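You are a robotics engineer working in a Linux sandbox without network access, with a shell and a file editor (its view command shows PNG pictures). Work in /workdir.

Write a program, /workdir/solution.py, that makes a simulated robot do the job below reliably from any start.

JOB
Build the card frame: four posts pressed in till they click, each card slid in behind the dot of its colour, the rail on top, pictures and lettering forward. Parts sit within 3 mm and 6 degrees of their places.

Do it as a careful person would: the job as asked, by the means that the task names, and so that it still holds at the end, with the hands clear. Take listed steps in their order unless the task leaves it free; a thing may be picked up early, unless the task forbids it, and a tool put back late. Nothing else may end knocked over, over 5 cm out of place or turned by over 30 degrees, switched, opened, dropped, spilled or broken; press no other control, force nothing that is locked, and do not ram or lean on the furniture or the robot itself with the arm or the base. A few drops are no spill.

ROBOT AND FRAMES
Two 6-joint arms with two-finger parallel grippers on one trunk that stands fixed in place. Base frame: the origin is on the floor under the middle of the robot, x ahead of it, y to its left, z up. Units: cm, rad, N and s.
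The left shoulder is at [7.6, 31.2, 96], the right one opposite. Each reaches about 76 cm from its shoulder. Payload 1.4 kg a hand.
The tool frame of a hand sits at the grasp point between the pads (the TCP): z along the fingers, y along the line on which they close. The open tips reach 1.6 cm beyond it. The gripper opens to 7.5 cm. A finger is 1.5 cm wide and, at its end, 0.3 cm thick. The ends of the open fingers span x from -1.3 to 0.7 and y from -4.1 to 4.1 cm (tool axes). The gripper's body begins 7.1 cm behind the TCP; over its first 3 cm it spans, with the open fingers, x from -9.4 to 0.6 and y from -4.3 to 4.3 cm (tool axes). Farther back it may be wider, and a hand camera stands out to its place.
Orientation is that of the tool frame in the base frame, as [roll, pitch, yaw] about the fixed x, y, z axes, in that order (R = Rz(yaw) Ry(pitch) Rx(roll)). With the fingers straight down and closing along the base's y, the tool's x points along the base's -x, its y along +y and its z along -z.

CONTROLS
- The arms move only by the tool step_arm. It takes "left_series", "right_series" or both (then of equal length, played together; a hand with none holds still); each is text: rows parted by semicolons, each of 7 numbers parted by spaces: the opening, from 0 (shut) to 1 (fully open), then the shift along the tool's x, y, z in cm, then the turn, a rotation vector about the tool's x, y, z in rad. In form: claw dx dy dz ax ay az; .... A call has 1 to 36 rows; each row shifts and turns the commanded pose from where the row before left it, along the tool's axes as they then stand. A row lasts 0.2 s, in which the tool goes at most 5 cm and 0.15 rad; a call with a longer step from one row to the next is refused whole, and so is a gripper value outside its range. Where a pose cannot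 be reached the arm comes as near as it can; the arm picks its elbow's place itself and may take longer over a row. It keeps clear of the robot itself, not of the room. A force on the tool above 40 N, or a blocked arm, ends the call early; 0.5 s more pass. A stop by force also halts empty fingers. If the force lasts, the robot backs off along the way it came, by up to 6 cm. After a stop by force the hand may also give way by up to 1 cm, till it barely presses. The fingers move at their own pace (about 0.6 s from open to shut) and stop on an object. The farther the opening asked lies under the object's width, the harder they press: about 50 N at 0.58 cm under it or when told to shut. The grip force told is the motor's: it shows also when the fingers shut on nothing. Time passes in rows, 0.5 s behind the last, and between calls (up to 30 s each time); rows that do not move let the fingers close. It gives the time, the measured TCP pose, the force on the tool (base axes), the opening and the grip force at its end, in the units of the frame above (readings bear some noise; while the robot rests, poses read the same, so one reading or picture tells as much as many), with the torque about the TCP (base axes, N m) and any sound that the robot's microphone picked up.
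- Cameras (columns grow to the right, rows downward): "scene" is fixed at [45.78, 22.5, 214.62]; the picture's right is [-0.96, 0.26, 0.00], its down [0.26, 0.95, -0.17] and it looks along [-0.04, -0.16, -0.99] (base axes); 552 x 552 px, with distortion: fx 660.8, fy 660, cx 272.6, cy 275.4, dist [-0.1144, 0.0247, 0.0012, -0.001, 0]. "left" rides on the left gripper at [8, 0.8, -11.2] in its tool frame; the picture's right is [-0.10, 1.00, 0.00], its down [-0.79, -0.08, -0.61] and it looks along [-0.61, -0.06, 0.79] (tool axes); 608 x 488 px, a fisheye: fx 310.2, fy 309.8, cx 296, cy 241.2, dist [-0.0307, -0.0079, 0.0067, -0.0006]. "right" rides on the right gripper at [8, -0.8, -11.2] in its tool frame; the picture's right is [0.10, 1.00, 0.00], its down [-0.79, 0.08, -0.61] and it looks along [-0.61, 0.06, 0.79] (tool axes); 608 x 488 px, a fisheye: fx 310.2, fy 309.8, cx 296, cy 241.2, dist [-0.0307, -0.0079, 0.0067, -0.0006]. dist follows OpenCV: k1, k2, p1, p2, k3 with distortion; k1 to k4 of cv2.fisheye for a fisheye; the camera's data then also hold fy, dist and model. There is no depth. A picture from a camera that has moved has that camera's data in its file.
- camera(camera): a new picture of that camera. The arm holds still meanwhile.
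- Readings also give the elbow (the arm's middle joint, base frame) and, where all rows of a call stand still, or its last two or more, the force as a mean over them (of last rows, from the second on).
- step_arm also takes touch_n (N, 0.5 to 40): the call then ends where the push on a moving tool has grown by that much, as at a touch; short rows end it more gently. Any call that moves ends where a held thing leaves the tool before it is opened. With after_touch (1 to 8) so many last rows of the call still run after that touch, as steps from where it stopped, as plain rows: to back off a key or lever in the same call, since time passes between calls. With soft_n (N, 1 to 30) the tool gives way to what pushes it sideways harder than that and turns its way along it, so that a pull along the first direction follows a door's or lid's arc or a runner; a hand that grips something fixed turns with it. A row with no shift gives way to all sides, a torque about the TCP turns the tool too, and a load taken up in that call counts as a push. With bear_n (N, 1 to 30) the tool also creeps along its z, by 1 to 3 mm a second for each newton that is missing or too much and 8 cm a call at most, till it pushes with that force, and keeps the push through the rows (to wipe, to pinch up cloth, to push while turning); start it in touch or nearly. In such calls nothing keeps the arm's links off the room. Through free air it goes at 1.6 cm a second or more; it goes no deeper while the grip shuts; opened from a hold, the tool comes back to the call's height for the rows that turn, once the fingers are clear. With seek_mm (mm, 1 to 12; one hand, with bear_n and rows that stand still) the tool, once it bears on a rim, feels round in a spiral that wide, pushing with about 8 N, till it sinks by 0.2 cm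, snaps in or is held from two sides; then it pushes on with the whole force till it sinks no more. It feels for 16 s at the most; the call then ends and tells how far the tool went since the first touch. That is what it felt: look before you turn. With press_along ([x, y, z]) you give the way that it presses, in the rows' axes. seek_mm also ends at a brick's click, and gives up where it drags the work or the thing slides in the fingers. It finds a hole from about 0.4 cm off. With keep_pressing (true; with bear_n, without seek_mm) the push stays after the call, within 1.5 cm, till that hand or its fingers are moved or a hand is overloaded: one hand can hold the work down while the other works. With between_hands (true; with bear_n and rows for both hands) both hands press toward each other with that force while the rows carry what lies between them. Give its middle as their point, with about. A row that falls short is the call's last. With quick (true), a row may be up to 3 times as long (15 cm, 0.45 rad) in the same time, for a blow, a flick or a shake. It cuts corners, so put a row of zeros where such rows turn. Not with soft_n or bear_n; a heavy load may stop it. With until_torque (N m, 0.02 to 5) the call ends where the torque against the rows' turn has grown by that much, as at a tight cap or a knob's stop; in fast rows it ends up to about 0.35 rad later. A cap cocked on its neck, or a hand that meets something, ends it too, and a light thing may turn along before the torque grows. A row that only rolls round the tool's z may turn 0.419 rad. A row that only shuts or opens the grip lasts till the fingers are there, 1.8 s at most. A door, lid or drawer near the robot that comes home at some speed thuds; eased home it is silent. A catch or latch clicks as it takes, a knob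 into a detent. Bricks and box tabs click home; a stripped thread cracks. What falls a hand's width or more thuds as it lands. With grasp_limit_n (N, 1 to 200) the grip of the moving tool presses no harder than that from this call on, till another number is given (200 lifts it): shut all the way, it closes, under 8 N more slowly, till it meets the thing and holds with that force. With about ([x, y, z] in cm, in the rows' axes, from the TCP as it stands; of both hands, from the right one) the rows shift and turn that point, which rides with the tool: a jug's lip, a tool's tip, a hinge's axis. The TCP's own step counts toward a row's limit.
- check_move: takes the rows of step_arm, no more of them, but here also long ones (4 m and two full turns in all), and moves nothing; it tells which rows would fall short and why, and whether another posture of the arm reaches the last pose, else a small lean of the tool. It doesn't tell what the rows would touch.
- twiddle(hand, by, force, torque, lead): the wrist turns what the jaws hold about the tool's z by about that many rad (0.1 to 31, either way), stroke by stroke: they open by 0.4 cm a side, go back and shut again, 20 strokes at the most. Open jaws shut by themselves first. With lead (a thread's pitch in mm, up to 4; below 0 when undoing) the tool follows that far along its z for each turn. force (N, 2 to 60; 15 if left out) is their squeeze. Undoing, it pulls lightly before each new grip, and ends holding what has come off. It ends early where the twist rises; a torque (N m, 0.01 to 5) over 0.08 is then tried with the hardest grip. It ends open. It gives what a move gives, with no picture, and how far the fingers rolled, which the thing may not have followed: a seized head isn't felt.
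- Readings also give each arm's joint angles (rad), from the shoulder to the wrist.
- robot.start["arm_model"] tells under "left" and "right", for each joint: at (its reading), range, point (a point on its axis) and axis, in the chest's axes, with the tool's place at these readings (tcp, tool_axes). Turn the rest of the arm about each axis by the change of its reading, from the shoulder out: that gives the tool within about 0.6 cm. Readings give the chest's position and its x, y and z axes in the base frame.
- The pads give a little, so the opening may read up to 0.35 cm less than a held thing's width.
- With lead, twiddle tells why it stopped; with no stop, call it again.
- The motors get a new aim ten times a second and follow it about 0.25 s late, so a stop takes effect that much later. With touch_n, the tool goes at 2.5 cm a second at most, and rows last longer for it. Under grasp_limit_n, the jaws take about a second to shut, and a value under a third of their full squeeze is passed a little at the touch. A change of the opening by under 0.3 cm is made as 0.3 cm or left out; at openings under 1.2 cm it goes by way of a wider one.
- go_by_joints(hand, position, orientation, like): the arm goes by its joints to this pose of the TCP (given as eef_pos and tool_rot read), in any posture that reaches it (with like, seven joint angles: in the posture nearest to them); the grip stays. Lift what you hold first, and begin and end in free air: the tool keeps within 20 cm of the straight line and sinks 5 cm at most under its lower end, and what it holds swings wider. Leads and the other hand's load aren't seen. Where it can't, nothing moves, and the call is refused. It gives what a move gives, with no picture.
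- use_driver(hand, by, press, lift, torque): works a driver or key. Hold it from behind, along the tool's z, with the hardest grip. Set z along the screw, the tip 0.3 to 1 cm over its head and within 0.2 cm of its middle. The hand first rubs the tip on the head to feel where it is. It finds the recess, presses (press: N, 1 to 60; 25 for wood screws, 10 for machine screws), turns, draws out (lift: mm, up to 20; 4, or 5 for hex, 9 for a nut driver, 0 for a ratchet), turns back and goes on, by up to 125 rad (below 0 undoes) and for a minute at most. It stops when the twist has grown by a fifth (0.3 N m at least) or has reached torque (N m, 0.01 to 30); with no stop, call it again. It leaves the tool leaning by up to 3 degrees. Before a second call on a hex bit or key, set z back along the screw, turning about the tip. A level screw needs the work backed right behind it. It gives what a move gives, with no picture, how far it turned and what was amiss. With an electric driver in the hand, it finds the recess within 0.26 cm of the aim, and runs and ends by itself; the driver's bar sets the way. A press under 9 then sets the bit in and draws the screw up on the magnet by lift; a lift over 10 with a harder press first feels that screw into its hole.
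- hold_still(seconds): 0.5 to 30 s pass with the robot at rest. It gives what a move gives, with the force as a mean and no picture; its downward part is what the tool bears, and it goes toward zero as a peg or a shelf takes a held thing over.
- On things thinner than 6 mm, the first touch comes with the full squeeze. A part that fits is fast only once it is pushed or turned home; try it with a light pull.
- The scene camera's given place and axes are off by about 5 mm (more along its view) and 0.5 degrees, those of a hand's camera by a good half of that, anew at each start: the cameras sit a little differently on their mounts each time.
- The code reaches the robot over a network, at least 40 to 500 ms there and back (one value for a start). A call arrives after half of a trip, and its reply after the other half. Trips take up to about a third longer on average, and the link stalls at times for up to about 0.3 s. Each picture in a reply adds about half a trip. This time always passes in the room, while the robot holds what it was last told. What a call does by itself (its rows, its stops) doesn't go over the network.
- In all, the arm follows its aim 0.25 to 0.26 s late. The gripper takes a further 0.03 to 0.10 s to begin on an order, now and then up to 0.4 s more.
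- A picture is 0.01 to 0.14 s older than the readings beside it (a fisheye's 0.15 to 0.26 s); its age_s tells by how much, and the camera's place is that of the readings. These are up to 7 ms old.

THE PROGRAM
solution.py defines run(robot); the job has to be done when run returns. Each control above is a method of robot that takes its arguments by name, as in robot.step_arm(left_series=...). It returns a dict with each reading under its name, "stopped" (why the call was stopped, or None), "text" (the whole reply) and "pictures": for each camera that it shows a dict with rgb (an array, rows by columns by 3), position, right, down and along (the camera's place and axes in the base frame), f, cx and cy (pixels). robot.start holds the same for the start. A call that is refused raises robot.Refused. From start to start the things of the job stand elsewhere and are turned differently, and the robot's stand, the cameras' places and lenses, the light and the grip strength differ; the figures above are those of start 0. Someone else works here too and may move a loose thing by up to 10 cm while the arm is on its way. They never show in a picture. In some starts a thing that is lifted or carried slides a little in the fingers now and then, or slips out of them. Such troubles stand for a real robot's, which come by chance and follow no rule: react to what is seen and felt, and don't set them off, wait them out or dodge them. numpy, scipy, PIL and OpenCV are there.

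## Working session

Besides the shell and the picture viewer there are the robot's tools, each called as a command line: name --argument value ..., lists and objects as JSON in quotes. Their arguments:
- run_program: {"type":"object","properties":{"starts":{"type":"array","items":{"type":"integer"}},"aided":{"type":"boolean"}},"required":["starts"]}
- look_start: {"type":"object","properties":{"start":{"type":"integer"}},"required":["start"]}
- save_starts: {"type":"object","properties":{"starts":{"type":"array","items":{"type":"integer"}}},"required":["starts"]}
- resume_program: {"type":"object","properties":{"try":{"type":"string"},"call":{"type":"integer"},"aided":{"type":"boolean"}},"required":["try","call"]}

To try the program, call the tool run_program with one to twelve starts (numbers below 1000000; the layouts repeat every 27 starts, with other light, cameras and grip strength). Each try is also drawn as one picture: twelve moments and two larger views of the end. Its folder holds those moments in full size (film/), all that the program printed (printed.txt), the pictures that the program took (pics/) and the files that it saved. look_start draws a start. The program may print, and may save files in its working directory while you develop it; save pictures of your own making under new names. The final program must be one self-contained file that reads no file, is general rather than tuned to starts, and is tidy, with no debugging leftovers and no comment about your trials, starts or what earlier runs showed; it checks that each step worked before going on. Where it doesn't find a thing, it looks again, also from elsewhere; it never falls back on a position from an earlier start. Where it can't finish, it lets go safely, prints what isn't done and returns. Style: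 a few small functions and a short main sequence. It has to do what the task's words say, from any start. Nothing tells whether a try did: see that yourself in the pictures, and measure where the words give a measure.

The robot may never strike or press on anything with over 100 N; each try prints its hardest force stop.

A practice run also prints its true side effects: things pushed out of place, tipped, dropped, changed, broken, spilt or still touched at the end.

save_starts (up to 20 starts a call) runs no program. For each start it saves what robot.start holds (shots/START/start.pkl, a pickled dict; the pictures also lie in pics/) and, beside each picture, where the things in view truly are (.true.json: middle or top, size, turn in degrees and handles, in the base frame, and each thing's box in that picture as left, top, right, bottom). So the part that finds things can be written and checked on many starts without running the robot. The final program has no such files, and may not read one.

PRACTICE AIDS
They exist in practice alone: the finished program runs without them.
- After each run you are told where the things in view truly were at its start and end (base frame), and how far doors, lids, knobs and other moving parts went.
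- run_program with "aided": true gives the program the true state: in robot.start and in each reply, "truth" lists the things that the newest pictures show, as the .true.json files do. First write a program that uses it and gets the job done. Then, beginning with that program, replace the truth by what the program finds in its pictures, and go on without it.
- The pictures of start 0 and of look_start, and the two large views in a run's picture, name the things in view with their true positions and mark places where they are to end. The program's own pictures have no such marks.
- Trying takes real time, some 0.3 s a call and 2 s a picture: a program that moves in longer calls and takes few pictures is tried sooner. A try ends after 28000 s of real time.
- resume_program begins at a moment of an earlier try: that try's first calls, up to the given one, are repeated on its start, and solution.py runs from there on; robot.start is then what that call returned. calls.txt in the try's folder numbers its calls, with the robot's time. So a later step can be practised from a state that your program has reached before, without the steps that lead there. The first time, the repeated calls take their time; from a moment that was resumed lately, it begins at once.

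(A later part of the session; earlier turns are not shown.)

run_program --starts '[9,21,25,5,6,0,20,12,1,2,4,8]' --aided true

```text
start 9: the program ran to its end; ended at 637 s after 358 calls; force stops 0; side effects: none; picture: runs/033_start9/film.png
truly, at the start (base frame, cm): frame base middle [56.4, -2.5, 76.1], turned -85.0 degrees; prize card middle [60.1, -27.5, 81.1], turned -85.0 degrees; prize card middle [53.9, -25.6, 81.1], turned -85.0 degrees; prize card middle [48.1, -28.5, 81.1], turned -85.0 degrees; frame rail middle [45.7, -3.1, 75.8], turned -102.0 degrees; grooved post middle [43.9, 25.3, 82.4], turned -95.0 degrees; grooved post middle [53.9, 24.4, 82.4], turned -95.0 degrees; grooved post middle [43.4, 19.7, 82.4], turned -95.0 degrees; grooved post middle [53.3, 18.8, 82.4], turned -95.0 degrees; card holder middle [54.0, -26.8, 76.3], turned -85.0 degrees; post holder middle [48.6, 22.0, 76.1], turned -95.0 degrees; block battery middle [68.5, -18.5, 75.8], turned -90.0 degrees
truly, at the end (base frame, cm): frame base middle [42.9, -4.8, 76.1], turned -92.0 degrees; prize card middle [43.2, 3.5, 82.3], turned -92.0 degrees; prize card middle [42.9, -4.8, 82.3], turned -92.0 degrees; prize card middle [42.6, -13.1, 82.3], turned -92.0 degrees; frame rail middle [42.9, -4.8, 88.5], turned -92.0 degrees; grooved post middle [43.3, 7.8, 82.5], turned 87.0 degrees; grooved post middle [42.4, -17.4, 82.5], turned -92.0 degrees; grooved post middle [43.0, -0.6, 82.5], turned -92.0 degrees; grooved post middle [42.7, -9.0, 82.5], turned -92.0 degrees; card holder middle [52.1, -29.1, 76.3], turned -108.0 degrees; post holder middle [48.6, 22.0, 76.1], turned -95.0 degrees
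truly, parts that move: battery tester test button slides from 0 (shut) to 3 (open) mm: -0 at the start, -0 to -0 on the way, -0 at the end; card scanner scan button slides from 0 (shut) to 3 (open) mm: -0 at the start, -0 to -0 on the way, -0 at the end; heat press power switch turns from 0 (shut) to 50 (open) degrees: -0 at the start, -0 to -0 on the way, -0 at the end; tag printer clear button slides from 0 (shut) to 3 (open) mm: -0 at the start, -0 to -0 on the way, -0 at the end; tag printer print button slides from 0 (shut) to 3 (open) mm: -0 at the start, -0 to -0 on the way, -0 at the end; tag printer o button slides from 0 (shut) to 3 (open) mm: -0 at the start, -0 to -0 on the way, -0 at the end; tag printer r button slides from 0 (shut) to 3 (open) mm: -0 at the start, -0 to -0 on the way, -0 at the end; tag printer m button slides from 0 (shut) to 3 (open) mm: -0 at the start, -0 to -0 on the way, -0 at the end

start 21: the program ran to its end; ended at 508 s after 302 calls; force stops 0; side effects: none; picture: runs/033_start21/film.png
truly, at the start (base frame, cm): frame base middle [40.9, -13.8, 76.1], turned -94.0 degrees; prize card middle [45.2, -41.0, 81.1], turned -103.0 degrees; prize card middle [39.9, -37.3, 81.1], turned -103.0 degrees; prize card middle [33.5, -38.3, 81.1], turned -103.0 degrees; frame rail middle [29.7, -12.8, 75.8], turned -95.0 degrees; grooved post middle [30.7, 16.9, 82.4], turned -88.0 degrees; grooved post middle [40.6, 17.2, 82.4], turned -88.0 degrees; grooved post middle [30.8, 11.3, 82.4], turned -88.0 degrees; grooved post middle [40.8, 11.6, 82.4], turned -88.0 degrees; post holder middle [35.7, 14.3, 76.1], turned -88.0 degrees; card holder middle [39.7, -38.5, 76.3], turned -103.0 degrees; block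 battery middle [53.5, -28.5, 75.8], turned -90.0 degrees; plastic drawer tag middle [52.0, -38.0, 75.3], turned -90.0 degrees; battery tester test button middle [57.7, -19.0, 77.8], slid to -0.0 (shut 0.0, open 0.3); tag printer clear button middle [57.4, -38.2, 78.8], slid to -0.0 (shut 0.0, open 0.3); block battery middle [58.5, -28.5, 75.8], turned -90.0 degrees
truly, at the end (base frame, cm): frame base middle [40.8, -13.8, 76.1], turned -95.0 degrees; prize card middle [41.5, -5.4, 82.3], turned -95.0 degrees; prize card middle [40.9, -13.7, 82.3], turned -95.0 degrees; prize card middle [40.2, -22.0, 82.3], turned -95.0 degrees; frame rail middle [40.9, -13.8, 88.5], turned -95.0 degrees; grooved post middle [41.8, -1.2, 82.5], turned -94.0 degrees; grooved post middle [39.9, -26.3, 82.5], turned -94.0 degrees; grooved post middle [41.2, -9.6, 82.5], turned -94.0 degrees; grooved post middle [40.5, -17.9, 82.5], turned -94.0 degrees; card holder middle [39.7, -38.5, 76.3], turned -103.0 degrees; plastic drawer tag middle [52.0, -46.0, 75.3], turned -90.0 degrees; plastic drawer tag middle [52.0, -38.0, 75.3], turned -90.0 degrees; tag printer print button middle [57.4, -49.8, 78.8], slid to -0.0 (shut 0.0, open 0.3); tag printer clear button middle [57.4, -38.2, 78.8], slid to -0.0 (shut 0.0, open 0.3); quarter coin middle [54.3, -58.4, 75.5], turned 4.0 degrees; transfer coaster middle [56.5, 43.0, 76.0], turned -3.0 degrees
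truly, parts that move: battery tester test button slides from 0 (shut) to 3 (open) mm: -0 at the start, -0 to -0 on the way, -0 at the end; tag printer clear button slides from 0 (shut) to 3 (open) mm: -0 at the start, -0 to -0 on the way, -0 at the end; tag printer m button slides from 0 (shut) to 3 (open) mm: -0 at the start, -0 to -0 on the way, -0 at the end; tag printer print button slides from 0 (shut) to 3 (open) mm: -0 at the start, -0 to -0 on the way, -0 at the end; card scanner scan button slides from 0 (shut) to 3 (open) mm: -0 at the start, -0 to -0 on the way, -0 at the end; tag printer o button slides from 0 (shut) to 3 (open) mm: -0 at the start, -0 to -0 on the way, -0 at the end; tag printer r button slides from 0 (shut) to 3 (open) mm: -0 at the start, -0 to -0 on the way, -0 at the end
Setback: the right arm was stopped (out of reach)

start 25: the program ran to its end; ended at 526 s after 310 calls; force stops 0; side effects: none; picture: runs/033_start25/film.png
truly, at the start (base frame, cm): frame base middle [52.3, -1.4, 76.1], turned 104.0 degrees; prize card middle [51.7, -31.5, 81.1], turned -79.0 degrees; prize card middle [45.3, -30.3, 81.1], turned -79.0 degrees; prize card middle [39.9, -33.8, 81.1], turned -79.0 degrees; frame rail middle [39.5, -1.8, 75.8], turned -99.0 degrees; grooved post middle [42.7, 25.8, 82.4], turned -100.0 degrees; grooved post middle [52.6, 24.0, 82.4], turned -100.0 degrees; grooved post middle [41.8, 20.3, 82.4], turned -100.0 degrees; grooved post middle [51.6, 18.5, 82.4], turned -100.0 degrees; card holder middle [45.6, -31.5, 76.3], turned -79.0 degrees; post holder middle [47.2, 22.1, 76.1], turned -100.0 degrees; block battery middle [63.5, -18.5, 75.8], turned -90.0 degrees; battery tester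 test button middle [67.7, -9.0, 77.8], slid to -0.0 (shut 0.0, open 0.3); plastic drawer tag middle [62.0, -28.0, 75.3], turned -90.0 degrees; block battery middle [68.5, -18.5, 75.8], turned -90.0 degrees; colored pencil middle [69.0, 6.4, 83.3], turned 0.0 degrees
truly, at the end (base frame, cm): frame base middle [39.0, -1.1, 76.1], turned 89.0 degrees; prize card middle [38.9, -9.5, 82.3], turned 89.0 degrees; prize card middle [39.0, -1.2, 82.3], turned 89.0 degrees; prize card middle [39.2, 7.3, 82.3], turned 89.0 degrees; frame rail middle [39.0, -1.1, 88.5], turned 89.0 degrees; grooved post middle [39.1, 3.1, 82.5], turned -91.0 degrees; grooved post middle [38.9, -5.3, 82.5], turned -91.0 degrees; grooved post middle [38.7, -13.7, 82.5], turned -91.0 degrees; grooved post middle [39.3, 11.5, 82.5], turned -91.0 degrees; card holder middle [45.6, -31.5, 76.3], turned -79.0 degrees; post holder middle [47.2, 22.1, 76.1], turned -100.0 degrees
truly, parts that move: battery tester test button slides from 0 (shut) to 3 (open) mm: -0 at the start, -0 to -0 on the way, -0 at the end; tag printer clear button slides from 0 (shut) to 3 (open) mm: -0 at the start, -0 to -0 on the way, -0 at the end; paint mixer run button slides from 0 (shut) to 3 (open) mm: -0 at the start, -0 to -0 on the way, -0 at the end; mixer cup turns from 0 (shut) to 360 (open) degrees: 0 at the start, 0 to 0 on the way, 0 at the end; tag printer print button slides from 0 (shut) to 3 (open) mm: -0 at the start, -0 to -0 on the way, -0 at the end; tag printer o button slides from 0 (shut) to 3 (open) mm: -0 at the start, -0 to -0 on the way, -0 at the end; tag printer r button slides from 0 (shut) to 3 (open) mm: -0 at the start, -0 to -0 on the way, -0 at the end; heat press power switch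 turns from 0 (shut) to 50 (open) degrees: -0 at the start, -0 to -0 on the way, -0 at the end
Setback: the post is not where it was

start 5: the program ran to its end; ended at 560 s after 309 calls; force stops 0; side effects: none; picture: runs/033_start5/film.png
truly, at the start (base frame, cm): frame base middle [52.2, -3.5, 76.1], turned -98.0 degrees; prize card middle [50.7, -28.6, 81.1], turned -83.0 degrees; prize card middle [44.4, -26.9, 81.1], turned -83.0 degrees; prize card middle [38.8, -30.0, 81.1], turned -83.0 degrees; frame rail middle [36.8, -3.8, 75.8], turned -92.0 degrees; grooved post middle [42.2, 25.0, 82.4], turned -78.0 degrees; grooved post middle [52.0, 27.1, 82.4], turned -78.0 degrees; grooved post middle [43.3, 19.5, 82.4], turned -78.0 degrees; grooved post middle [53.1, 21.6, 82.4], turned -78.0 degrees; card holder middle [44.6, -28.1, 76.3], turned -83.0 degrees; block battery middle [63.5, -18.5, 75.8], turned -90.0 degrees; plastic drawer tag middle [62.0, -28.0, 75.3], turned -90.0 degrees; battery tester test button middle [67.7, -9.0, 77.8], slid to -0.0 (shut 0.0, open 0.3); post holder middle [47.7, 23.3, 76.1], turned -78.0 degrees; block battery middle [68.5, -18.5, 75.8], turned -90.0 degrees; tag printer clear button middle [67.4, -28.2, 78.8], slid to -0.0 (shut 0.0, open 0.3)
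truly, at the end (base frame, cm): frame base middle [37.4, -3.9, 76.1], turned -88.0 degrees; prize card middle [37.1, 4.4, 82.3], turned -88.0 degrees; prize card middle [37.4, -3.9, 82.3], turned -88.0 degrees; prize card middle [37.7, -12.2, 82.3], turned -88.0 degrees; frame rail middle [37.4, -4.0, 88.5], turned -88.0 degrees; grooved post middle [37.3, 0.3, 82.5], turned -88.0 degrees; grooved post middle [37.6, -8.1, 82.5], turned -87.0 degrees; grooved post middle [37.0, 8.7, 82.5], turned -88.0 degrees; grooved post middle [37.9, -16.5, 82.5], turned -88.0 degrees; card holder middle [44.6, -28.1, 76.3], turned -83.0 degrees; post holder middle [47.6, 23.3, 76.1], turned -78.0 degrees
truly, parts that move: battery tester test button slides from 0 (shut) to 3 (open) mm: -0 at the start, -0 to -0 on the way, -0 at the end; tag printer clear button slides from 0 (shut) to 3 (open) mm: -0 at the start, -0 to -0 on the way, -0 at the end; paint mixer run button slides from 0 (shut) to 3 (open) mm: -0 at the start, -0 to -0 on the way, -0 at the end; card scanner scan button slides from 0 (shut) to 3 (open) mm: -0 at the start, -0 to -0 on the way, -0 at the end; tag printer print button slides from 0 (shut) to 3 (open) mm: -0 at the start, -0 to -0 on the way, -0 at the end; tag printer o button slides from 0 (shut) to 3 (open) mm: -0 at the start, -0 to -0 on the way, -0 at the end; tag printer m button slides from 0 (shut) to 3 (open) mm: -0 at the start, -0 to -0 on the way, -0 at the end

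start 6: the program ran to its end; ended at 518 s after 312 calls; force stops 0; side effects: none; picture: runs/033_start6/film.png
truly, at the start (base frame, cm): frame base middle [52.5, -2.4, 76.1], turned -93.0 degrees; prize card middle [53.8, -32.7, 81.1], turned -97.0 degrees; prize card middle [48.2, -29.6, 81.1], turned -97.0 degrees; prize card middle [41.9, -31.3, 81.1], turned -97.0 degrees; frame rail middle [37.7, -6.5, 75.8], turned -89.0 degrees; grooved post middle [42.0, 24.9, 82.4], turned -100.0 degrees; grooved post middle [51.8, 23.1, 82.4], turned -100.0 degrees; grooved post middle [41.0, 19.4, 82.4], turned -100.0 degrees; grooved post middle [50.8, 17.6, 82.4], turned -100.0 degrees; card holder middle [48.0, -30.8, 76.3], turned -97.0 degrees; block battery middle [63.5, -18.5, 75.8], turned -90.0 degrees; plastic drawer tag middle [62.0, -28.0, 75.3], turned -90.0 degrees; post holder middle [46.4, 21.2, 76.1], turned -100.0 degrees; battery tester test button middle [67.7, -9.0, 77.8], slid to -0.0 (shut 0.0, open 0.3); tag printer clear button middle [67.4, -28.2, 78.8], slid to -0.0 (shut 0.0, open 0.3); block battery middle [68.5, -18.5, 75.8], turned -90.0 degrees
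truly, at the end (base frame, cm): frame base middle [39.9, -4.6, 76.1], turned -92.0 degrees; prize card middle [40.1, 3.7, 82.3], turned -92.0 degrees; prize card middle [39.9, -4.5, 82.3], turned -92.0 degrees; prize card middle [39.5, -12.9, 82.3], turned -92.0 degrees; frame rail middle [39.9, -4.5, 88.5], turned -92.0 degrees; grooved post middle [39.4, -17.2, 82.5], turned -91.0 degrees; grooved post middle [40.3, 8.0, 82.5], turned -92.0 degrees; grooved post middle [40.0, -0.4, 82.5], turned -91.0 degrees; grooved post middle [39.7, -8.8, 82.5], turned -92.0 degrees; card holder middle [48.0, -30.8, 76.3], turned -97.0 degrees; post holder middle [46.4, 21.2, 76.1], turned -100.0 degrees
truly, parts that move: battery tester test button slides from 0 (shut) to 3 (open) mm: -0 at the start, -0 to -0 on the way, -0 at the end; tag printer clear button slides from 0 (shut) to 3 (open) mm: -0 at the start, -0 to -0 on the way, -0 at the end; paint mixer run button slides from 0 (shut) to 3 (open) mm: -0 at the start, -0 to -0 on the way, -0 at the end; tag printer print button slides from 0 (shut) to 3 (open) mm: -0 at the start, -0 to -0 on the way, -0 at the end; tag printer r button slides from 0 (shut) to 3 (open) mm: -0 at the start, -0 to -0 on the way, -0 at the end; tag printer o button slides from 0 (shut) to 3 (open) mm: -0 at the start, -0 to -0 on the way, -0 at the end; tag printer s button slides from 0 (shut) to 3 (open) mm: -0 at the start, -0 to -0 on the way, -0 at the end
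Setback: the base is not where it was

start 0: the program ran to its end; ended at 586 s after 327 calls; force stops 0; side effects: none; picture: runs/033_start0/film.png
truly, at the start (base frame, cm): frame base middle [52.6, -1.5, 76.1], turned 96.0 degrees; prize card middle [52.3, -27.3, 81.1], turned -87.0 degrees; prize card middle [46.2, -25.2, 81.1], turned -87.0 degrees; prize card middle [40.3, -27.9, 81.1], turned -87.0 degrees; frame rail middle [38.9, -1.0, 75.8], turned -87.0 degrees; grooved post middle [43.0, 25.7, 82.4], turned -97.0 degrees; grooved post middle [53.0, 24.6, 82.4], turned -97.0 degrees; grooved post middle [42.4, 20.2, 82.4], turned -97.0 degrees; grooved post middle [52.3, 19.0, 82.4], turned -97.0 degrees; card holder middle [46.3, -26.4, 76.3], turned -87.0 degrees; block battery middle [63.5, -18.5, 75.8], turned -90.0 degrees; plastic drawer tag middle [62.0, -28.0, 75.3], turned -90.0 degrees; battery tester test button middle [67.7, -9.0, 77.8], slid to -0.0 (shut 0.0, open 0.3); post holder middle [47.7, 22.4, 76.1], turned -97.0 degrees; block battery middle [68.5, -18.5, 75.8], turned -90.0 degrees; tag printer clear button middle [67.4, -28.2, 78.8], slid to -0.0 (shut 0.0, open 0.3)
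truly, at the end (base frame, cm): frame base middle [39.3, 0.6, 76.1], turned 89.0 degrees; prize card middle [39.1, -7.7, 82.3], turned 89.0 degrees; prize card middle [39.2, 0.5, 82.3], turned 89.0 degrees; prize card middle [39.5, 9.0, 82.3], turned 89.0 degrees; frame rail middle [39.2, 0.6, 88.5], turned 89.0 degrees; grooved post middle [39.6, 13.2, 82.5], turned -91.0 degrees; grooved post middle [39.0, -12.0, 82.5], turned -91.0 degrees; grooved post middle [39.4, 4.8, 82.5], turned -91.0 degrees; grooved post middle [39.2, -3.6, 82.5], turned -91.0 degrees; card holder middle [46.3, -26.4, 76.3], turned -87.0 degrees; post holder middle [47.7, 22.4, 76.1], turned -97.0 degrees
truly, parts that move: battery tester test button slides from 0 (shut) to 3 (open) mm: -0 at the start, -0 to -0 on the way, -0 at the end; tag printer clear button slides from 0 (shut) to 3 (open) mm: -0 at the start, -0 to -0 on the way, -0 at the end; heat press power switch turns from 0 (shut) to 50 (open) degrees: -0 at the start, -0 to -0 on the way, -0 at the end; paint mixer run button slides from 0 (shut) to 3 (open) mm: -0 at the start, -0 to -0 on the way, -0 at the end; mixer cup turns from 0 (shut) to 360 (open) degrees: 0 at the start, 0 to 0 on the way, 0 at the end; tag printer print button slides from 0 (shut) to 3 (open) mm: -0 at the start, -0 to -0 on the way, -0 at the end; tag printer o button slides from 0 (shut) to 3 (open) mm: -0 at the start, -0 to -0 on the way, -0 at the end; tag printer m button slides from 0 (shut) to 3 (open) mm: -0 at the start, -0 to -0 on the way, -0 at the end

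start 20: the program ran to its end; ended at 539 s after 335 calls; force stops 0; side effects: none; picture: runs/033_start20/film.png
truly, at the start (base frame, cm): frame base middle [47.3, -8.9, 76.1], turned 73.0 degrees; prize card middle [48.4, -33.3, 81.1], turned -74.0 degrees; prize card middle [42.0, -32.6, 81.1], turned -74.0 degrees; prize card middle [36.8, -36.5, 81.1], turned -74.0 degrees; frame rail middle [34.1, -7.3, 75.8], turned -93.0 degrees; grooved post middle [34.3, 17.8, 82.4], turned -77.0 degrees; grooved post middle [44.1, 20.0, 82.4], turned -77.0 degrees; grooved post middle [35.6, 12.3, 82.4], turned -77.0 degrees; grooved post middle [45.3, 14.6, 82.4], turned -77.0 degrees; card holder middle [42.3, -33.8, 76.3], turned -74.0 degrees; block battery middle [58.5, -23.5, 75.8], turned -90.0 degrees; plastic drawer tag middle [57.0, -33.0, 75.3], turned -90.0 degrees; battery tester test button middle [62.7, -14.0, 77.8], slid to -0.0 (shut 0.0, open 0.3); tag printer clear button middle [62.4, -33.2, 78.8], slid to -0.0 (shut 0.0, open 0.3); block battery middle [63.5, -23.5, 75.8], turned -90.0 degrees; tag printer m button middle [65.2, -31.7, 78.8], slid to -0.0 (shut 0.0, open 0.3)
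truly, at the end (base frame, cm): frame base middle [41.3, -10.6, 76.1], turned 88.0 degrees; prize card middle [41.0, -18.9, 82.3], turned 88.0 degrees; prize card middle [41.3, -10.6, 82.3], turned 88.0 degrees; prize card middle [41.7, -2.1, 82.3], turned 88.0 degrees; frame rail middle [41.3, -10.6, 88.5], turned 88.0 degrees; grooved post middle [41.8, 2.0, 82.5], turned -92.0 degrees; grooved post middle [41.5, -6.4, 82.5], turned -92.0 degrees; grooved post middle [41.1, -14.7, 82.5], turned -92.0 degrees; grooved post middle [40.8, -23.1, 82.5], turned -92.0 degrees; card holder middle [42.3, -33.8, 76.3], turned -74.0 degrees; plastic drawer tag middle [57.0, -41.0, 75.3], turned -90.0 degrees; post holder middle [39.8, 16.2, 76.1], turned -77.0 degrees; quarter coin middle [59.3, -53.4, 75.5], turned 4.0 degrees; tag printer print button middle [62.4, -44.8, 78.8], slid to -0.0 (shut 0.0, open 0.3); plastic drawer tag middle [57.0, -33.0, 75.3], turned -90.0 degrees; transfer coaster middle [61.5, 48.0, 76.0], turned -3.0 degrees
truly, parts that move: battery tester test button slides from 0 (shut) to 3 (open) mm: -0 at the start, -0 to -0 on the way, -0 at the end; tag printer clear button slides from 0 (shut) to 3 (open) mm: -0 at the start, -0 to -0 on the way, -0 at the end; tag printer m button slides from 0 (shut) to 3 (open) mm: -0 at the start, -0 to -0 on the way, -0 at the end; tag printer print button slides from 0 (shut) to 3 (open) mm: -0 at the start, -0 to -0 on the way, -0 at the end; tag printer o button slides from 0 (shut) to 3 (open) mm: -0 at the start, -0 to -0 on the way, -0 at the end; tag printer r button slides from 0 (shut) to 3 (open) mm: -0 at the start, -0 to -0 on the way, -0 at the end

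start 12: the program ran to its end; ended at 912 s after 565 calls; force stops 0; side effects: none; picture: runs/033_start12/film.png
truly, at the start (base frame, cm): frame base middle [50.8, 0.5, 76.1], turned 96.0 degrees; prize card middle [53.5, -25.6, 81.1], turned -86.0 degrees; prize card middle [47.3, -23.5, 81.1], turned -86.0 degrees; prize card middle [41.5, -26.3, 81.1], turned -86.0 degrees; frame rail middle [39.1, -1.1, 75.8], turned -82.0 degrees; grooved post middle [40.5, 33.4, 82.4], turned -101.0 degrees; grooved post middle [50.3, 31.5, 82.4], turned -101.0 degrees; grooved post middle [39.4, 27.9, 82.4], turned -101.0 degrees; grooved post middle [49.2, 26.0, 82.4], turned -101.0 degrees; post holder middle [44.9, 29.7, 76.1], turned -101.0 degrees; card holder middle [47.4, -24.7, 76.3], turned -86.0 degrees; colored pencil middle [69.0, 11.4, 83.3], turned 0.0 degrees; cased trading card middle [66.0, 22.5, 75.3], turned -90.0 degrees; colored pencil middle [71.5, 7.1, 83.3], turned 0.0 degrees
truly, at the end (base frame, cm): frame base middle [37.7, -2.0, 76.1], turned 91.0 degrees; prize card middle [37.8, -10.3, 82.3], turned 91.0 degrees; prize card middle [37.7, -1.9, 82.3], turned 91.0 degrees; prize card middle [37.6, 6.4, 82.3], turned 91.0 degrees; frame rail middle [37.7, -2.0, 88.5], turned 91.0 degrees; grooved post middle [37.9, -14.6, 82.5], turned 90.0 degrees; grooved post middle [37.8, -6.2, 82.5], turned -89.0 degrees; grooved post middle [37.6, 10.6, 82.5], turned -89.0 degrees; grooved post middle [37.7, 2.2, 82.5], turned -89.0 degrees; post holder middle [44.9, 29.7, 76.1], turned -101.0 degrees; card holder middle [47.4, -24.7, 76.3], turned -86.0 degrees
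truly, parts that move: tag printer clear button slides from 0 (shut) to 3 (open) mm: -0 at the start, -0 to -0 on the way, -0 at the end; battery tester test button slides from 0 (shut) to 3 (open) mm: -0 at the start, -0 to -0 on the way, -0 at the end; heat press power switch turns from 0 (shut) to 50 (open) degrees: -0 at the start, -0 to -0 on the way, -0 at the end; paint mixer run button slides from 0 (shut) to 3 (open) mm: -0 at the start, -0 to -0 on the way, -0 at the end; mixer cup turns from 0 (shut) to 360 (open) degrees: 0 at the start, 0 to 0 on the way, 0 at the end; tag printer m button slides from 0 (shut) to 3 (open) mm: -0 at the start, -0 to -0 on the way, -0 at the end; tag printer o button slides from 0 (shut) to 3 (open) mm: -0 at the start, -0 to -0 on the way, -0 at the end; tag printer r button slides from 0 (shut) to 3 (open) mm: -0 at the start, -0 to -0 on the way, -0 at the end
Setback: the left arm was stopped (stopped in row 5 (left hand): the held thing left the tool; the commanded pose is now the measured one)
Setback: the rail had to be rolled over
Setback: the rail had to be rolled over
Setback: the rail had to be rolled over
Setback: the rail had to be rolled over
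Setback: the card does not go in

start 1: the program ran to its end; ended at 465 s after 293 calls; force stops 0; side effects: none; picture: runs/033_start1/film.png
truly, at the start (base frame, cm): frame base middle [44.0, 6.1, 76.1], turned -95.0 degrees; prize card middle [52.1, -22.2, 81.1], turned -93.0 degrees; prize card middle [46.2, -19.5, 81.1], turned -93.0 degrees; prize card middle [40.1, -21.7, 81.1], turned -93.0 degrees; frame rail middle [34.0, 3.2, 75.8], turned -98.0 degrees; grooved post middle [39.9, 38.2, 82.4], turned -115.0 degrees; grooved post middle [49.0, 34.1, 82.4], turned -115.0 degrees; grooved post middle [37.6, 33.1, 82.4], turned -115.0 degrees; grooved post middle [46.7, 29.0, 82.4], turned -115.0 degrees; card holder middle [46.1, -20.7, 76.3], turned -93.0 degrees; post holder middle [43.3, 33.6, 76.1], turned -115.0 degrees; quarter coin middle [59.3, -42.0, 75.5], turned -174.0 degrees; quarter coin middle [59.3, -38.4, 75.5], turned 4.0 degrees; nickel coin middle [59.3, -45.6, 75.5], turned -3.0 degrees; plastic drawer tag middle [57.0, -26.0, 75.3], turned -90.0 degrees; coin dish middle [61.5, -42.0, 75.7], turned -90.0 degrees
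truly, at the end (base frame, cm): frame base middle [34.1, 2.0, 76.1], turned -93.0 degrees; prize card middle [34.5, 10.3, 82.3], turned -93.0 degrees; prize card middle [34.1, 2.0, 82.3], turned -93.0 degrees; prize card middle [33.6, -6.4, 82.3], turned -93.0 degrees; frame rail middle [34.0, 2.0, 88.5], turned -93.0 degrees; grooved post middle [33.3, -10.6, 82.5], turned -93.0 degrees; grooved post middle [34.8, 14.6, 82.5], turned 87.0 degrees; grooved post middle [33.8, -2.2, 82.5], turned -93.0 degrees; grooved post middle [34.3, 6.2, 82.5], turned 87.0 degrees; post holder middle [43.3, 33.6, 76.1], turned -115.0 degrees; card holder middle [46.1, -20.7, 76.3], turned -93.0 degrees; nickel coin middle [59.3, -45.6, 75.5], turned -3.0 degrees; quarter coin middle [59.3, -42.0, 75.5], turned -174.0 degrees; quarter coin middle [59.3, -38.4, 75.5], turned 4.0 degrees; sponge middle [61.5, 48.0, 76.5]
truly, parts that move: battery tester test button slides from 0 (shut) to 3 (open) mm: -0 at the start, -0 to -0 on the way, -0 at the end; tag printer clear button slides from 0 (shut) to 3 (open) mm: -0 at the start, -0 to -0 on the way, -0 at the end; tag printer print button slides from 0 (shut) to 3 (open) mm: -0 at the start, -0 to -0 on the way, -0 at the end; tag printer m button slides from 0 (shut) to 3 (open) mm: -0 at the start, -0 to -0 on the way, -0 at the end; mixer cup turns from 0 (shut) to 360 (open) degrees: 0 at the start, 0 to 0 on the way, 0 at the end; tag printer r button slides from 0 (shut) to 3 (open) mm: -0 at the start, -0 to -0 on the way, -0 at the end; tag printer o button slides from 0 (shut) to 3 (open) mm: -0 at the start, -0 to -0 on the way, -0 at the end; paint mixer run button slides from 0 (shut) to 3 (open) mm: -0 at the start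, -0 to -0 on the way, -0 at the end

start 2: the program ran to its end; ended at 635 s after 324 calls; force stops 0; side effects: none; picture: runs/033_start2/film.png
truly, at the start (base frame, cm): frame base middle [46.5, 6.4, 76.1], turned -87.0 degrees; prize card middle [46.2, -21.9, 81.1], turned -103.0 degrees; prize card middle [41.0, -18.2, 81.1], turned -103.0 degrees; prize card middle [34.6, -19.2, 81.1], turned -103.0 degrees; frame rail middle [34.1, 6.9, 75.8], turned -82.0 degrees; grooved post middle [38.0, 35.7, 82.4], turned -103.0 degrees; grooved post middle [47.7, 33.4, 82.4], turned -103.0 degrees; grooved post middle [36.7, 30.2, 82.4], turned -103.0 degrees; grooved post middle [46.4, 28.0, 82.4], turned -103.0 degrees; card holder middle [40.7, -19.4, 76.3], turned -103.0 degrees; post holder middle [42.2, 31.8, 76.1], turned -103.0 degrees; block battery middle [58.5, -8.5, 75.8], turned -90.0 degrees; plastic drawer tag middle [57.0, -18.0, 75.3], turned -90.0 degrees; battery tester test button middle [62.7, 1.0, 77.8], slid to -0.0 (shut 0.0, open 0.3); block battery middle [63.5, -8.5, 75.8], turned -90.0 degrees; tag printer clear button middle [62.4, -18.2, 78.8], slid to -0.0 (shut 0.0, open 0.3)
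truly, at the end (base frame, cm): frame base middle [33.7, 5.2, 76.1], turned -87.0 degrees; prize card middle [33.3, 13.7, 82.3], turned -87.0 degrees; prize card middle [33.8, 5.2, 82.3], turned -87.0 degrees; prize card middle [34.2, -3.1, 82.3], turned -87.0 degrees; frame rail middle [33.8, 5.3, 88.5], turned -87.0 degrees; grooved post middle [34.4, -7.3, 82.5], turned -87.0 degrees; grooved post middle [33.0, 17.8, 82.5], turned 93.0 degrees; grooved post middle [34.0, 1.0, 82.5], turned -86.0 degrees; grooved post middle [33.5, 9.4, 82.5], turned 93.0 degrees; post holder middle [42.2, 31.8, 76.1], turned -103.0 degrees; card holder middle [40.7, -19.4, 76.3], turned -103.0 degrees; nickel coin middle [59.3, -45.6, 75.5], turned -3.0 degrees; quarter coin middle [59.3, -42.0, 75.5], turned -174.0 degrees; quarter coin middle [59.3, -38.4, 75.5], turned 4.0 degrees; sponge middle [61.5, 48.0, 76.5]
truly, parts that move: battery tester test button slides from 0 (shut) to 3 (open) mm: -0 at the start, -0 to -0 on the way, -0 at the end; tag printer clear button slides from 0 (shut) to 3 (open) mm: -0 at the start, -0 to -0 on the way, -0 at the end; tag printer m button slides from 0 (shut) to 3 (open) mm: -0 at the start, -0 to -0 on the way, -0 at the end; paint mixer run button slides from 0 (shut) to 3 (open) mm: -0 at the start, -0 to -0 on the way, -0 at the end; tag printer print button slides from 0 (shut) to 3 (open) mm: -0 at the start, -0 to -0 on the way, -0 at the end; tag printer r button slides from 0 (shut) to 3 (open) mm: -0 at the start, -0 to -0 on the way, -0 at the end; tag printer o button slides from 0 (shut) to 3 (open) mm: -0 at the start, -0 to -0 on the way, -0 at the end; mixer cup turns from 0 (shut) to 360 (open) degrees: 0 at the start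, 0 to 0 on the way, 0 at the end

start 4: the program ran to its end; ended at 428 s after 271 calls; force stops 0; side effects: none; picture: runs/033_start4/film.png
truly, at the start (base frame, cm): frame base middle [46.3, -3.1, 76.1], turned -91.0 degrees; prize card middle [49.1, -33.3, 81.1], turned -103.0 degrees; prize card middle [43.8, -29.6, 81.1], turned -103.0 degrees; prize card middle [37.5, -30.5, 81.1], turned -103.0 degrees; frame rail middle [33.4, -2.2, 75.8], turned -97.0 degrees; grooved post middle [35.2, 26.1, 82.4], turned -99.0 degrees; grooved post middle [45.1, 24.6, 82.4], turned -99.0 degrees; grooved post middle [34.3, 20.5, 82.4], turned -99.0 degrees; grooved post middle [44.2, 19.0, 82.4], turned -99.0 degrees; post holder middle [39.7, 22.5, 76.1], turned -99.0 degrees; card holder middle [43.6, -30.7, 76.3], turned -103.0 degrees; colored pencil middle [64.0, 6.4, 83.3], turned 0.0 degrees; cased trading card middle [61.0, 17.5, 75.3], turned -90.0 degrees; cased trading card middle [61.0, 26.0, 75.3], turned -91.0 degrees; colored pencil middle [66.5, 2.1, 83.3], turned 0.0 degrees; plastic drawer tag middle [57.0, -36.0, 75.3], turned -90.0 degrees
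truly, at the end (base frame, cm): frame base middle [40.3, -2.7, 76.1], turned -99.0 degrees; prize card middle [41.6, 5.6, 82.3], turned -99.0 degrees; prize card middle [40.3, -2.7, 82.3], turned -99.0 degrees; prize card middle [39.1, -10.9, 82.3], turned -99.0 degrees; frame rail middle [40.3, -2.7, 88.5], turned -99.0 degrees; grooved post middle [38.4, -15.2, 82.5], turned -99.0 degrees; grooved post middle [42.2, 9.7, 82.5], turned 81.0 degrees; grooved post middle [39.7, -6.9, 82.5], turned -99.0 degrees; grooved post middle [40.9, 1.4, 82.5], turned -99.0 degrees; card holder middle [43.6, -30.7, 76.3], turned -103.0 degrees; post holder middle [39.7, 22.5, 76.1], turned -99.0 degrees; plastic drawer tag middle [57.0, -36.0, 75.3], turned -90.0 degrees; quarter coin middle [59.3, -48.4, 75.5], turned 4.0 degrees; quarter coin middle [59.3, -52.0, 75.5], turned -174.0 degrees; nickel coin middle [59.3, -55.6, 75.5], turned -3.0 degrees; tag printer print button middle [62.4, -39.8, 78.8], slid to -0.0 (shut 0.0, open 0.3)
truly, parts that move: tag printer print button slides from 0 (shut) to 3 (open) mm: -0 at the start, -0 to -0 on the way, -0 at the end; battery tester test button slides from 0 (shut) to 3 (open) mm: -0 at the start, -0 to -0 on the way, -0 at the end; tag printer clear button slides from 0 (shut) to 3 (open) mm: -0 at the start, -0 to -0 on the way, -0 at the end; tag printer r button slides from 0 (shut) to 3 (open) mm: -0 at the start, -0 to -0 on the way, -0 at the end; tag printer s button slides from 0 (shut) to 3 (open) mm: -0 at the start, -0 to -0 on the way, -0 at the end; tag printer o button slides from 0 (shut) to 3 (open) mm: -0 at the start, -0 to -0 on the way, -0 at the end

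start 8: the program ran to its end; ended at 508 s after 270 calls; force stops 0; side effects: none; picture: runs/033_start8/film.png
truly, at the start (base frame, cm): frame base middle [45.5, 1.0, 76.1], turned -92.0 degrees; prize card middle [50.4, -25.5, 81.1], turned -101.0 degrees; prize card middle [45.0, -22.0, 81.1], turned -101.0 degrees; prize card middle [38.6, -23.1, 81.1], turned -101.0 degrees; frame rail middle [34.4, 4.1, 75.8], turned -96.0 degrees; grooved post middle [36.8, 29.7, 82.4], turned -69.0 degrees; grooved post middle [46.2, 33.2, 82.4], turned -69.0 degrees; grooved post middle [38.8, 24.4, 82.4], turned -69.0 degrees; grooved post middle [48.2, 28.0, 82.4], turned -69.0 degrees; post holder middle [42.5, 28.8, 76.1], turned -69.0 degrees; card holder middle [44.7, -23.1, 76.3], turned -101.0 degrees; colored pencil middle [64.0, 11.4, 83.3], turned 0.0 degrees; cased trading card middle [61.0, 22.5, 75.3], turned -90.0 degrees; cased trading card middle [61.0, 31.0, 75.3], turned -91.0 degrees; colored pencil middle [66.5, 7.1, 83.3], turned 0.0 degrees; colored pencil middle [69.0, 11.5, 83.3], turned 0.0 degrees
truly, at the end (base frame, cm): frame base middle [33.6, 2.9, 76.1], turned -91.0 degrees; prize card middle [33.8, 11.3, 82.3], turned -91.0 degrees; prize card middle [33.6, 2.9, 82.3], turned -91.0 degrees; prize card middle [33.5, -5.4, 82.3], turned -91.0 degrees; frame rail middle [33.6, 2.9, 88.5], turned -91.0 degrees; grooved post middle [33.7, 7.1, 82.5], turned -91.0 degrees; grooved post middle [33.5, -1.3, 82.5], turned -91.0 degrees; grooved post middle [33.9, 15.5, 82.5], turned -91.0 degrees; grooved post middle [33.3, -9.7, 82.5], turned -91.0 degrees; post holder middle [42.5, 28.8, 76.1], turned -69.0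 degrees; card holder middle [44.7, -23.1, 76.3], turned -101.0 degrees; quarter coin middle [59.3, -47.0, 75.5], turned -174.0 degrees; nickel coin middle [59.3, -50.6, 75.5], turned -3.0 degrees; quarter coin middle [59.3, -43.4, 75.5], turned 4.0 degrees
truly, parts that move: battery tester test button slides from 0 (shut) to 3 (open) mm: -0 at the start, -0 to -0 on the way, -0 at the end; heat press power switch turns from 0 (shut) to 50 (open) degrees: -0 at the start, -0 to -0 on the way, -0 at the end; paint mixer run button slides from 0 (shut) to 3 (open) mm: -0 at the start, -0 to -0 on the way, -0 at the end; tag printer clear button slides from 0 (shut) to 3 (open) mm: -0 at the start, -0 to -0 on the way, -0 at the end; tag printer print button slides from 0 (shut) to 3 (open) mm: -0 at the start, -0 to -0 on the way, -0 at the end; tag printer o button slides from 0 (shut) to 3 (open) mm: -0 at the start, -0 to -0 on the way, -0 at the end; tag printer m button slides from 0 (shut) to 3 (open) mm: -0 at the start, -0 to -0 on the way, -0 at the end; tag printer r button slides from 0 (shut) to 3 (open) mm: -0 at the start, -0 to -0 on the way, -0 at the end
```

```bash
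cd /workdir && python3 sm.py 033 | cut -c1-1500; grep -n "ASIDE\|TRUTH\|plate\|find\|SETBACK\|DROP" runs/033_start12/log.txt | cut -c1-330
```

```text
runs/033_start0 | P4.2 l p8:.. | ASIDE rail | DRAG base | P12.6 l p0:. | P-4.2 l p1:. | P-12.6 l p13:. | G-8.4 r p1:....... z-0.02 t402 | R0.0 r p1:.. z-0.12 t467 | B8.4 r p18:. z-0.08 t523 | RAIL0.0 l p0:. z0.02 t571
runs/033_start1 | P-4.2 l p0:.. | P-12.6 l p0:.. | P4.2 l p1:. | P12.6 l p5:. | ASIDE rail | DRAG base | B8.4 r p1:. z-0.05 t316 | R0.0 r p1:. z-0.10 t357 | G-8.4 r p7:.. z-0.09 t407 | RAIL0.0 l p0:. z0.05 t452
runs/033_start2 | P-4.2 l p0:.. | P-12.6 l p0:... press30 | P4.2 l p1: h.57>.92SLID[ 0.98 0. 2.62 -0.03 -0.01 0.12]. | P12.6 l p8:. | ASIDE rail | DRAG base | RELAY. | G-8.4 l p0:. z-0.03 t443 | B8.4 r p1:. z-0.01 t501 | R0.0 r p2:. z-0.13 t554 | RAIL0.0 l p0:.. z0.07 t618
runs/033_start4 | P-4.2 l p1:. | P-12.6 l p0:.. | P4.2 l p9:. | DRAG base | P12.6 l p13:.. | B8.4 r p1:. z-0.01 t285 | R-0.0 r p1:. z-0.08 t328 | G-8.4 r p17:. z-0.10 t374 | RAIL0.0 r p42:. z-0.02 t414
runs/033_start5 | P-4.2 l p9:. | ASIDE rail | DRAG base | P-12.6 l p0:. h.69>.77SLID[ 0.25 -0.01 0.94 -0.09 0.16 0.05]. press30 | P4.2 l p1:. | P12.6 l p9:. h.69>.79SLID[ 0.24 -0. 0.51 -0.05 -0. 0.05]. | DRAG base | R0.0 r p2:. z-0.09 t381 | B8.4 r p2:... z-0.01 t444 | G-8.4 r p6:. z-0.08 t494 | RAIL-0.0 l p1:. z0.05 t544
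runs/033_start6 | P-4.2 l p8:. | ASIDE rail | DRAG base | SETBACK the base is not where it was | P-12.6 l p1:. | P4.2 l p3:. | P12.6 l p15:.. | DRAG base | B8.4 r p1:.. z-0.04 t358 | R-0.0 r p2:. z0.00 t401 | G-8.4 r p8:. z-0.06 t447 | RAIL0.0 l p3:.. z0.01 t505
runs/033_start8 | P-4.2 l p1:. | ASIDE rail | DRAG base | P-12.6 l p0:. | P4.2 l p0:. | P12.6 l p1:. | B8.4 r p1:. z-0.01 t324 | R-0.0 r p1:.. z-0.09 t383 | G-8.4 r p16:. z-0.06 t435 | RAIL-0.0 l p0:. z0.09 t491
runs/033_start9 | P-4.2 l p15:. | ASIDE rail | DRAG base | P-12.6 l p0:.. | P4.2 l p6:.. | P12.6 l p23:... | DRAG base | DRAG card | RELAY. | G-8.4 r p44:. z-0.07 t467 | B8.4 r p2:. z-0.04 t516 | R0.0 r p3:. z-0.02 t562 | RAIL-0.0 l p4: h.53 h.58. h.57. z0.04 t621
runs/033_start12 | P4.2 l p3:. | ASIDE rail | SETBACK the left arm was stopped (stopped in row 5 (left hand): the held thing left the tool; the commanded po | DROP rail left [ 36. 1.74 93.44 110.41 127.3 -14.79] 94.9 | ASIDE rail | SETBACK the rail had to be rolled over | ASIDE rail | SETBACK the rail had to be rolled over | ASIDE rail | SETBACK the rail had to be rolled over | ASIDE rail | SETBACK the rail had to be rolled over | DRAG base | P12.6 l p1:. | P-4.2 l p1:. | P-12.6 l p8:.. | DRAG base | R-0.0 r p2:. z-0.03 t551 | G-8.4 r p5:................ | SETBACK the card does not go in | G-8.4 r p1:..... z0.01 t786 | B8.4 r p21:... z-0.07 t856 | RAIL0.0 l p0:. z0.01 t898
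runs/033_start20 | P-4.2 r p4:.. | P12.6 l p4:.. | DRAG base | P4.2 l p4:. | P-12.6 r p16:. | R0.0 r p2:..... z-0.12 t325 | G-8.4 r p2:....... z-0.01 t425 | B8.4 r p3:. z0.01 t475 | RAIL0.0 r p36:.. z-0.02 t525
runs/033_start21 | P-4.2 r p1:. | P-12.6 l p1:. | P4.2 r p13:.. | P12.6 r p23:.. | SETBACK the right arm was stopped (out of reach) | P12.6 r p0: | R0.0 r p1:. z-0.02 t308 | G-8.4 r p2:...... z0.04 t402 | B8.4 r p2:. z0.00 t448 | RAIL-0.0 r p0:. z-0.03 t493
runs/033_start25 | P4.2 l p5: | SETBACK the post is not where it was | P4.2 l p6:.. press30 | ASIDE rail | DRAG base | P12.6 l p0:. | P-4.2 l p1:. | P-12.6 l p8:. | G-8.4 r p1:. z-0.03 t352 | R0.0 r p1:. z-0.09 t403 | B8.4 r p10:. z-0.10 t453 | RAIL0.0 l p0:.. z0.03 t513
1:find base [0.68 0.93 0.75 0.38 0.39 0.43 0.45 0.58 0.45]
2:find rail [0.68 0.93 0.93 0.53 0.54 0.56 0.56 0.69 0.69 0.76 0.77 0.56 0.56 0.57 0.58 0.57 0.58]
3:find post holder [0.68 0.86 0.85 0.34 0.34 0.44 0.43 0.1  0.05]
4:find card holder [0.68 0.68 0.9 ]
7:plate -1 42 21 0.45486885 0.2206769
38:ASIDE rail 424 [ 48.82  52.46  75.     0.     0.   118.29] 0.0 11.117078633807619 left [  0.   0.   2.   0. 165.   0.]
47:SETBACK the left arm was stopped (stopped in row 5 (left hand): the held thing left the tool; the commanded pose is now the measured one)
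49:DROP rail left [ 36.     1.74  93.44 110.41 127.3  -14.79] 94.9
50:TRUTH [('base', 50.8, 0.5, 76.1, 96.0, 0), ('card', 53.5, -25.6, 81.1, -86.0, 0), ('card', 47.3, -23.5, 81.1, -86.0, 0), ('card', 41.5, -26.3, 81.1, -86.0, 0), ('rail', 35.2, 0.1, 76.2, -83.0, 90), ('post', 40.5, 33.4, 82.4, -101.0, 0), ('post', 50.3, 31.5, 82.4, -101.0, 0), ('post', 39.4, 27.9, 82.4, -101.0, 0), ('post', 50.
51:find rail [0.68 0.03 0.55 0.59 0.47 0.52 0.39 0.42 0.91 0.95 0.71 0.75 0.61 0.65 0.71 0.75]
54:plate -1 0 0 nan nan
55:plate 1 0 0 nan nan
57:plate -1 0 0 nan nan
58:plate 1 11 11 0.24367048 0.24767128
60:plate -1 0 0 nan nan
61:plate 1 49 42 0.30146608 0.30283284
64:ASIDE rail 470 [ 49.61  46.98  76.44  20.81  41.84 121.52] 30.205784774267066 20.447058880949356 left [   0.      1.5     0.85   -5.45  124.72 -124.72]
73:SETBACK the rail had to be rolled over
75:TRUTH [('base', 50.8, 0.5, 76.1, 96.0, 0), ('card', 53.5, -25.6, 81.1, -86.0, 0), ('card', 47.3, -23.5, 81.1, -86.0, 0), ('card', 41.5, -26.3, 81.1, -86.0, 0), ('rail', 51.2, 47.7, 76.2, 127.0, 90), ('post', 40.5, 33.4, 82.4, -101.0, 0), ('post', 50.3, 31.5, 82.4, -101.0, 0), ('post', 39.4, 27.9, 82.4, -101.0, 0), ('post', 50
76:find rail [ 0.68 -0.01  0.62  0.57  0.77  0.73  0.55  0.51  0.76  0.72  0.96  0.92  0.7   0.66]
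79:plate -1 0 0 nan nan
80:plate 1 49 42 0.2477446 0.2522704
83:ASIDE rail 334 [ 48.23  51.85  76.44  17.8   44.97 130.61] 31.12008787897168 21.560280652099493 left [  0.     1.5    0.85  89.44 -11.77 -11.77]
93:SETBACK the rail had to be rolled over
95:TRUTH [('base', 50.8, 0.5, 76.1, 96.0, 0), ('card', 53.5, -25.6, 81.1, -86.0, 0), ('card', 47.3, -23.5, 81.1, -86.0, 0), ('card', 41.5, -26.3, 81.1, -86.0, 0), ('rail', 49.3, 52.4, 76.2, 137.0, 90), ('post', 40.5, 33.4, 82.4, -101.0, 0), ('post', 50.3, 31.5, 82.4, -101.0, 0), ('post', 39.4, 27.9, 82.4, -101.0, 0), ('post', 50
96:find rail [0.68 0.11]
99:find rail [0.68 0.32 0.62 0.58 0.16 0.07 0.07 0.02 0.11 0.05 0.69 0.56]
102:plate -1 0 0 nan nan
103:plate 1 49 35 0.2613308 0.28345326
106:ASIDE rail 188 [ 49.57  47.03  76.44  21.02  41.61 120.85] 32.80355751777317 20.853482218917016 left [   0.      1.5     0.85   -0.    127.28 -127.28]
117:SETBACK the rail had to be rolled over
119:TRUTH [('base', 50.8, 0.5, 76.1, 96.0, 0), ('card', 53.5, -25.6, 81.1, -86.0, 0), ('card', 47.3, -23.5, 81.1, -86.0, 0), ('card', 41.5, -26.3, 81.1, -86.0, 0), ('rail', 47.9, 51.6, 76.2, 126.0, 90), ('post', 40.5, 33.4, 82.4, -101.0, 0), ('post', 50.3, 31.5, 82.4, -101.0, 0), ('post', 39.4, 27.9, 82.4, -101.0, 0), ('post', 5
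120:find rail [0.68 0.06 0.64 0.59 0.62 0.57 0.96 0.92]
123:plate -1 0 0 nan nan
124:plate 1 49 42 0.25488138 0.25389534
127:ASIDE rail 364 [ 49.63  46.97  76.44  21.01  41.63 120.9 ] 29.744173363388036 20.69255240169037 left [   0.      1.5     0.85   -0.    127.28 -127.28]
136:SETBACK the rail had to be rolled over
138:TRUTH [('base', 50.8, 0.5, 76.1, 96.0, 0), ('card', 53.5, -25.6, 81.1, -86.0, 0), ('card', 47.3, -23.5, 81.1, -86.0, 0), ('card', 41.5, -26.3, 81.1, -86.0, 0), ('rail', 48.9, 46.3, 75.8, 126.0, 0), ('post', 40.5, 33.4, 82.4, -101.0, 0), ('post', 50.3, 31.5, 82.4, -101.0, 0), ('post', 39.4, 27.9, 82.4, -101.0, 0), ('post', 50
139:find rail [0.68 0.12 0.91 0.87 0.55 0.51 0.65 0.61 0.65 0.61 0.66 0.62 0.49 0.45 0.56 0.51]
142:plate -1 0 0 nan nan
143:plate 1 49 42 0.23103623 0.23751327
415:SETBACK the card does not go in
417:TRUTH [('base', 37.7, -2.0, 76.1, 91.0, 0), ('card', 23.7, -46.2, 98.5, 1.0, 4), ('card', 37.7, -1.9, 82.3, 91.0, 0), ('card', 41.5, -26.3, 81.1, -86.0, 0), ('rail', 48.9, 46.3, 75.8, 126.0, 0), ('post', 37.9, -14.6, 82.5, 90.0, 0), ('post', 37.8, -6.2, 82.5, -89.0, 0), ('post', 37.6, 10.6, 82.5, -89.0, 0), ('post', 37.7, 2.
```

```bash
cd /workdir && sed -n 60,76p runs/033_start12/log.txt | cut -c1-250; grep -n "KEEP" runs/033_start12/log.txt | head; grep -n "" runs/033_start12/calls.txt | sed -n 60,110p | cut -c1-170
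```

```text
plate -1 0 0 nan nan
plate 1 49 42 0.30146608 0.30283284
KEEP state_116.pkl
look 20 l t120 0.82 942 jump [ 0.05 -0.19  0.06 -0.09  0.19 -0.18]
ASIDE rail 470 [ 49.61  46.98  76.44  20.81  41.84 121.52] 30.205784774267066 20.447058880949356 left [   0.      1.5     0.85   -5.45  124.72 -124.72]
look 21 l t128 0.92 356 rail 0.95 149 s0.95 jump [-0.14 -0.01  0.14  0.23  0.02  0.02]
miss [ 0.13 -0.14  0.81 -0.02  0.19  0.21]
look 22 l t130 0.92 310 rail 0.93 122 s0.94 jump [ 0.18 -0.14 -0.1  -0.39 -0.13  0.28]
miss [-0.01  0.04 -0.09 -0.04  0.14  0.28]
width 1.64
look 23 l t136 0.91 236 jump [ 0.02  0.12 -0.11  0.17  0.13 -0.18]
grasp off [ 0.29 -0.    0.27  0.34  0.46 -0.2 ]
look 24 l t148 0.97 46 rail 0.97 46 s0.96 jump [-0.  0.  0. -0. -0. -0.]
SETBACK the rail had to be rolled over
KEEP state_157.pkl
TRUTH [('base', 50.8, 0.5, 76.1, 96.0, 0), ('card', 53.5, -25.6, 81.1, -86.0, 0), ('card', 47.3, -23.5, 81.1, -86.0, 0), ('card', 41.5, -26.3, 81.1, -86.0, 0), ('rail', 51.2, 47.7, 76.2, 127.0, 90), ('post', 40.5, 33.4, 82.4, -101.0, 0), ('post', 50.
find rail [ 0.68 -0.01  0.62  0.57  0.77  0.73  0.55  0.51  0.76  0.72  0.96  0.92  0.7   0.66]
12:KEEP state_23.pkl
13:KEEP state_23.pkl
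35:KEEP state_66.pkl
48:KEEP state_94.pkl
62:KEEP state_116.pkl
74:KEEP state_157.pkl
81:KEEP state_168.pkl
94:KEEP state_199.pkl
104:KEEP state_212.pkl
118:KEEP state_247.pkl
60:60 105.5 s camera
61:61 108.8 s step_arm
62:62 111.6 s step_arm
63:63 111.7 s camera
64:64 114.7 s step_arm
65:65 116.9 s step_arm
66:66 117.1 s camera
67:67 120.2 s step_arm
68:68 120.3 s camera
69:69 128.7 s step_arm
70:70 128.8 s camera
71:71 130.5 s step_arm
72:72 130.6 s camera
73:73 132.9 s step_arm
74:74 134.9 s step_arm
75:75 136.1 s step_arm
76:76 136.2 s camera
77:77 137.9 s step_arm
78:78 146.8 s step_arm
79:79 148.6 s step_arm
80:80 148.7 s camera
81:81 150.8 s step_arm
82:82 152.8 s step_arm
83:83 154.2 s step_arm
84:84 155.4 s step_arm
85:85 157.4 s step_arm
86:86 159.4 s step_arm
87:87 160.2 s step_arm
88:88 165.9 s step_arm
89:89 165.9 s camera
90:90 168.3 s step_arm
91:91 168.4 s camera
92:92 169.5 s step_arm
93:93 169.6 s camera
94:94 176.1 s step_arm
95:95 176.1 s camera
96:96 178.3 s step_arm
97:97 179.8 s step_arm
98:98 179.9 s camera
99:99 182.0 s step_arm
100:100 184.0 s step_arm
101:101 185.2 s step_arm
102:102 185.3 s camera
103:103 187.4 s step_arm
104:104 190.3 s step_arm
105:105 190.4 s camera
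106:106 192.6 s step_arm
107:107 194.6 s step_arm
108:108 196.0 s step_arm
109:109 197.2 s step_arm
110:110 199.2 s step_arm
```

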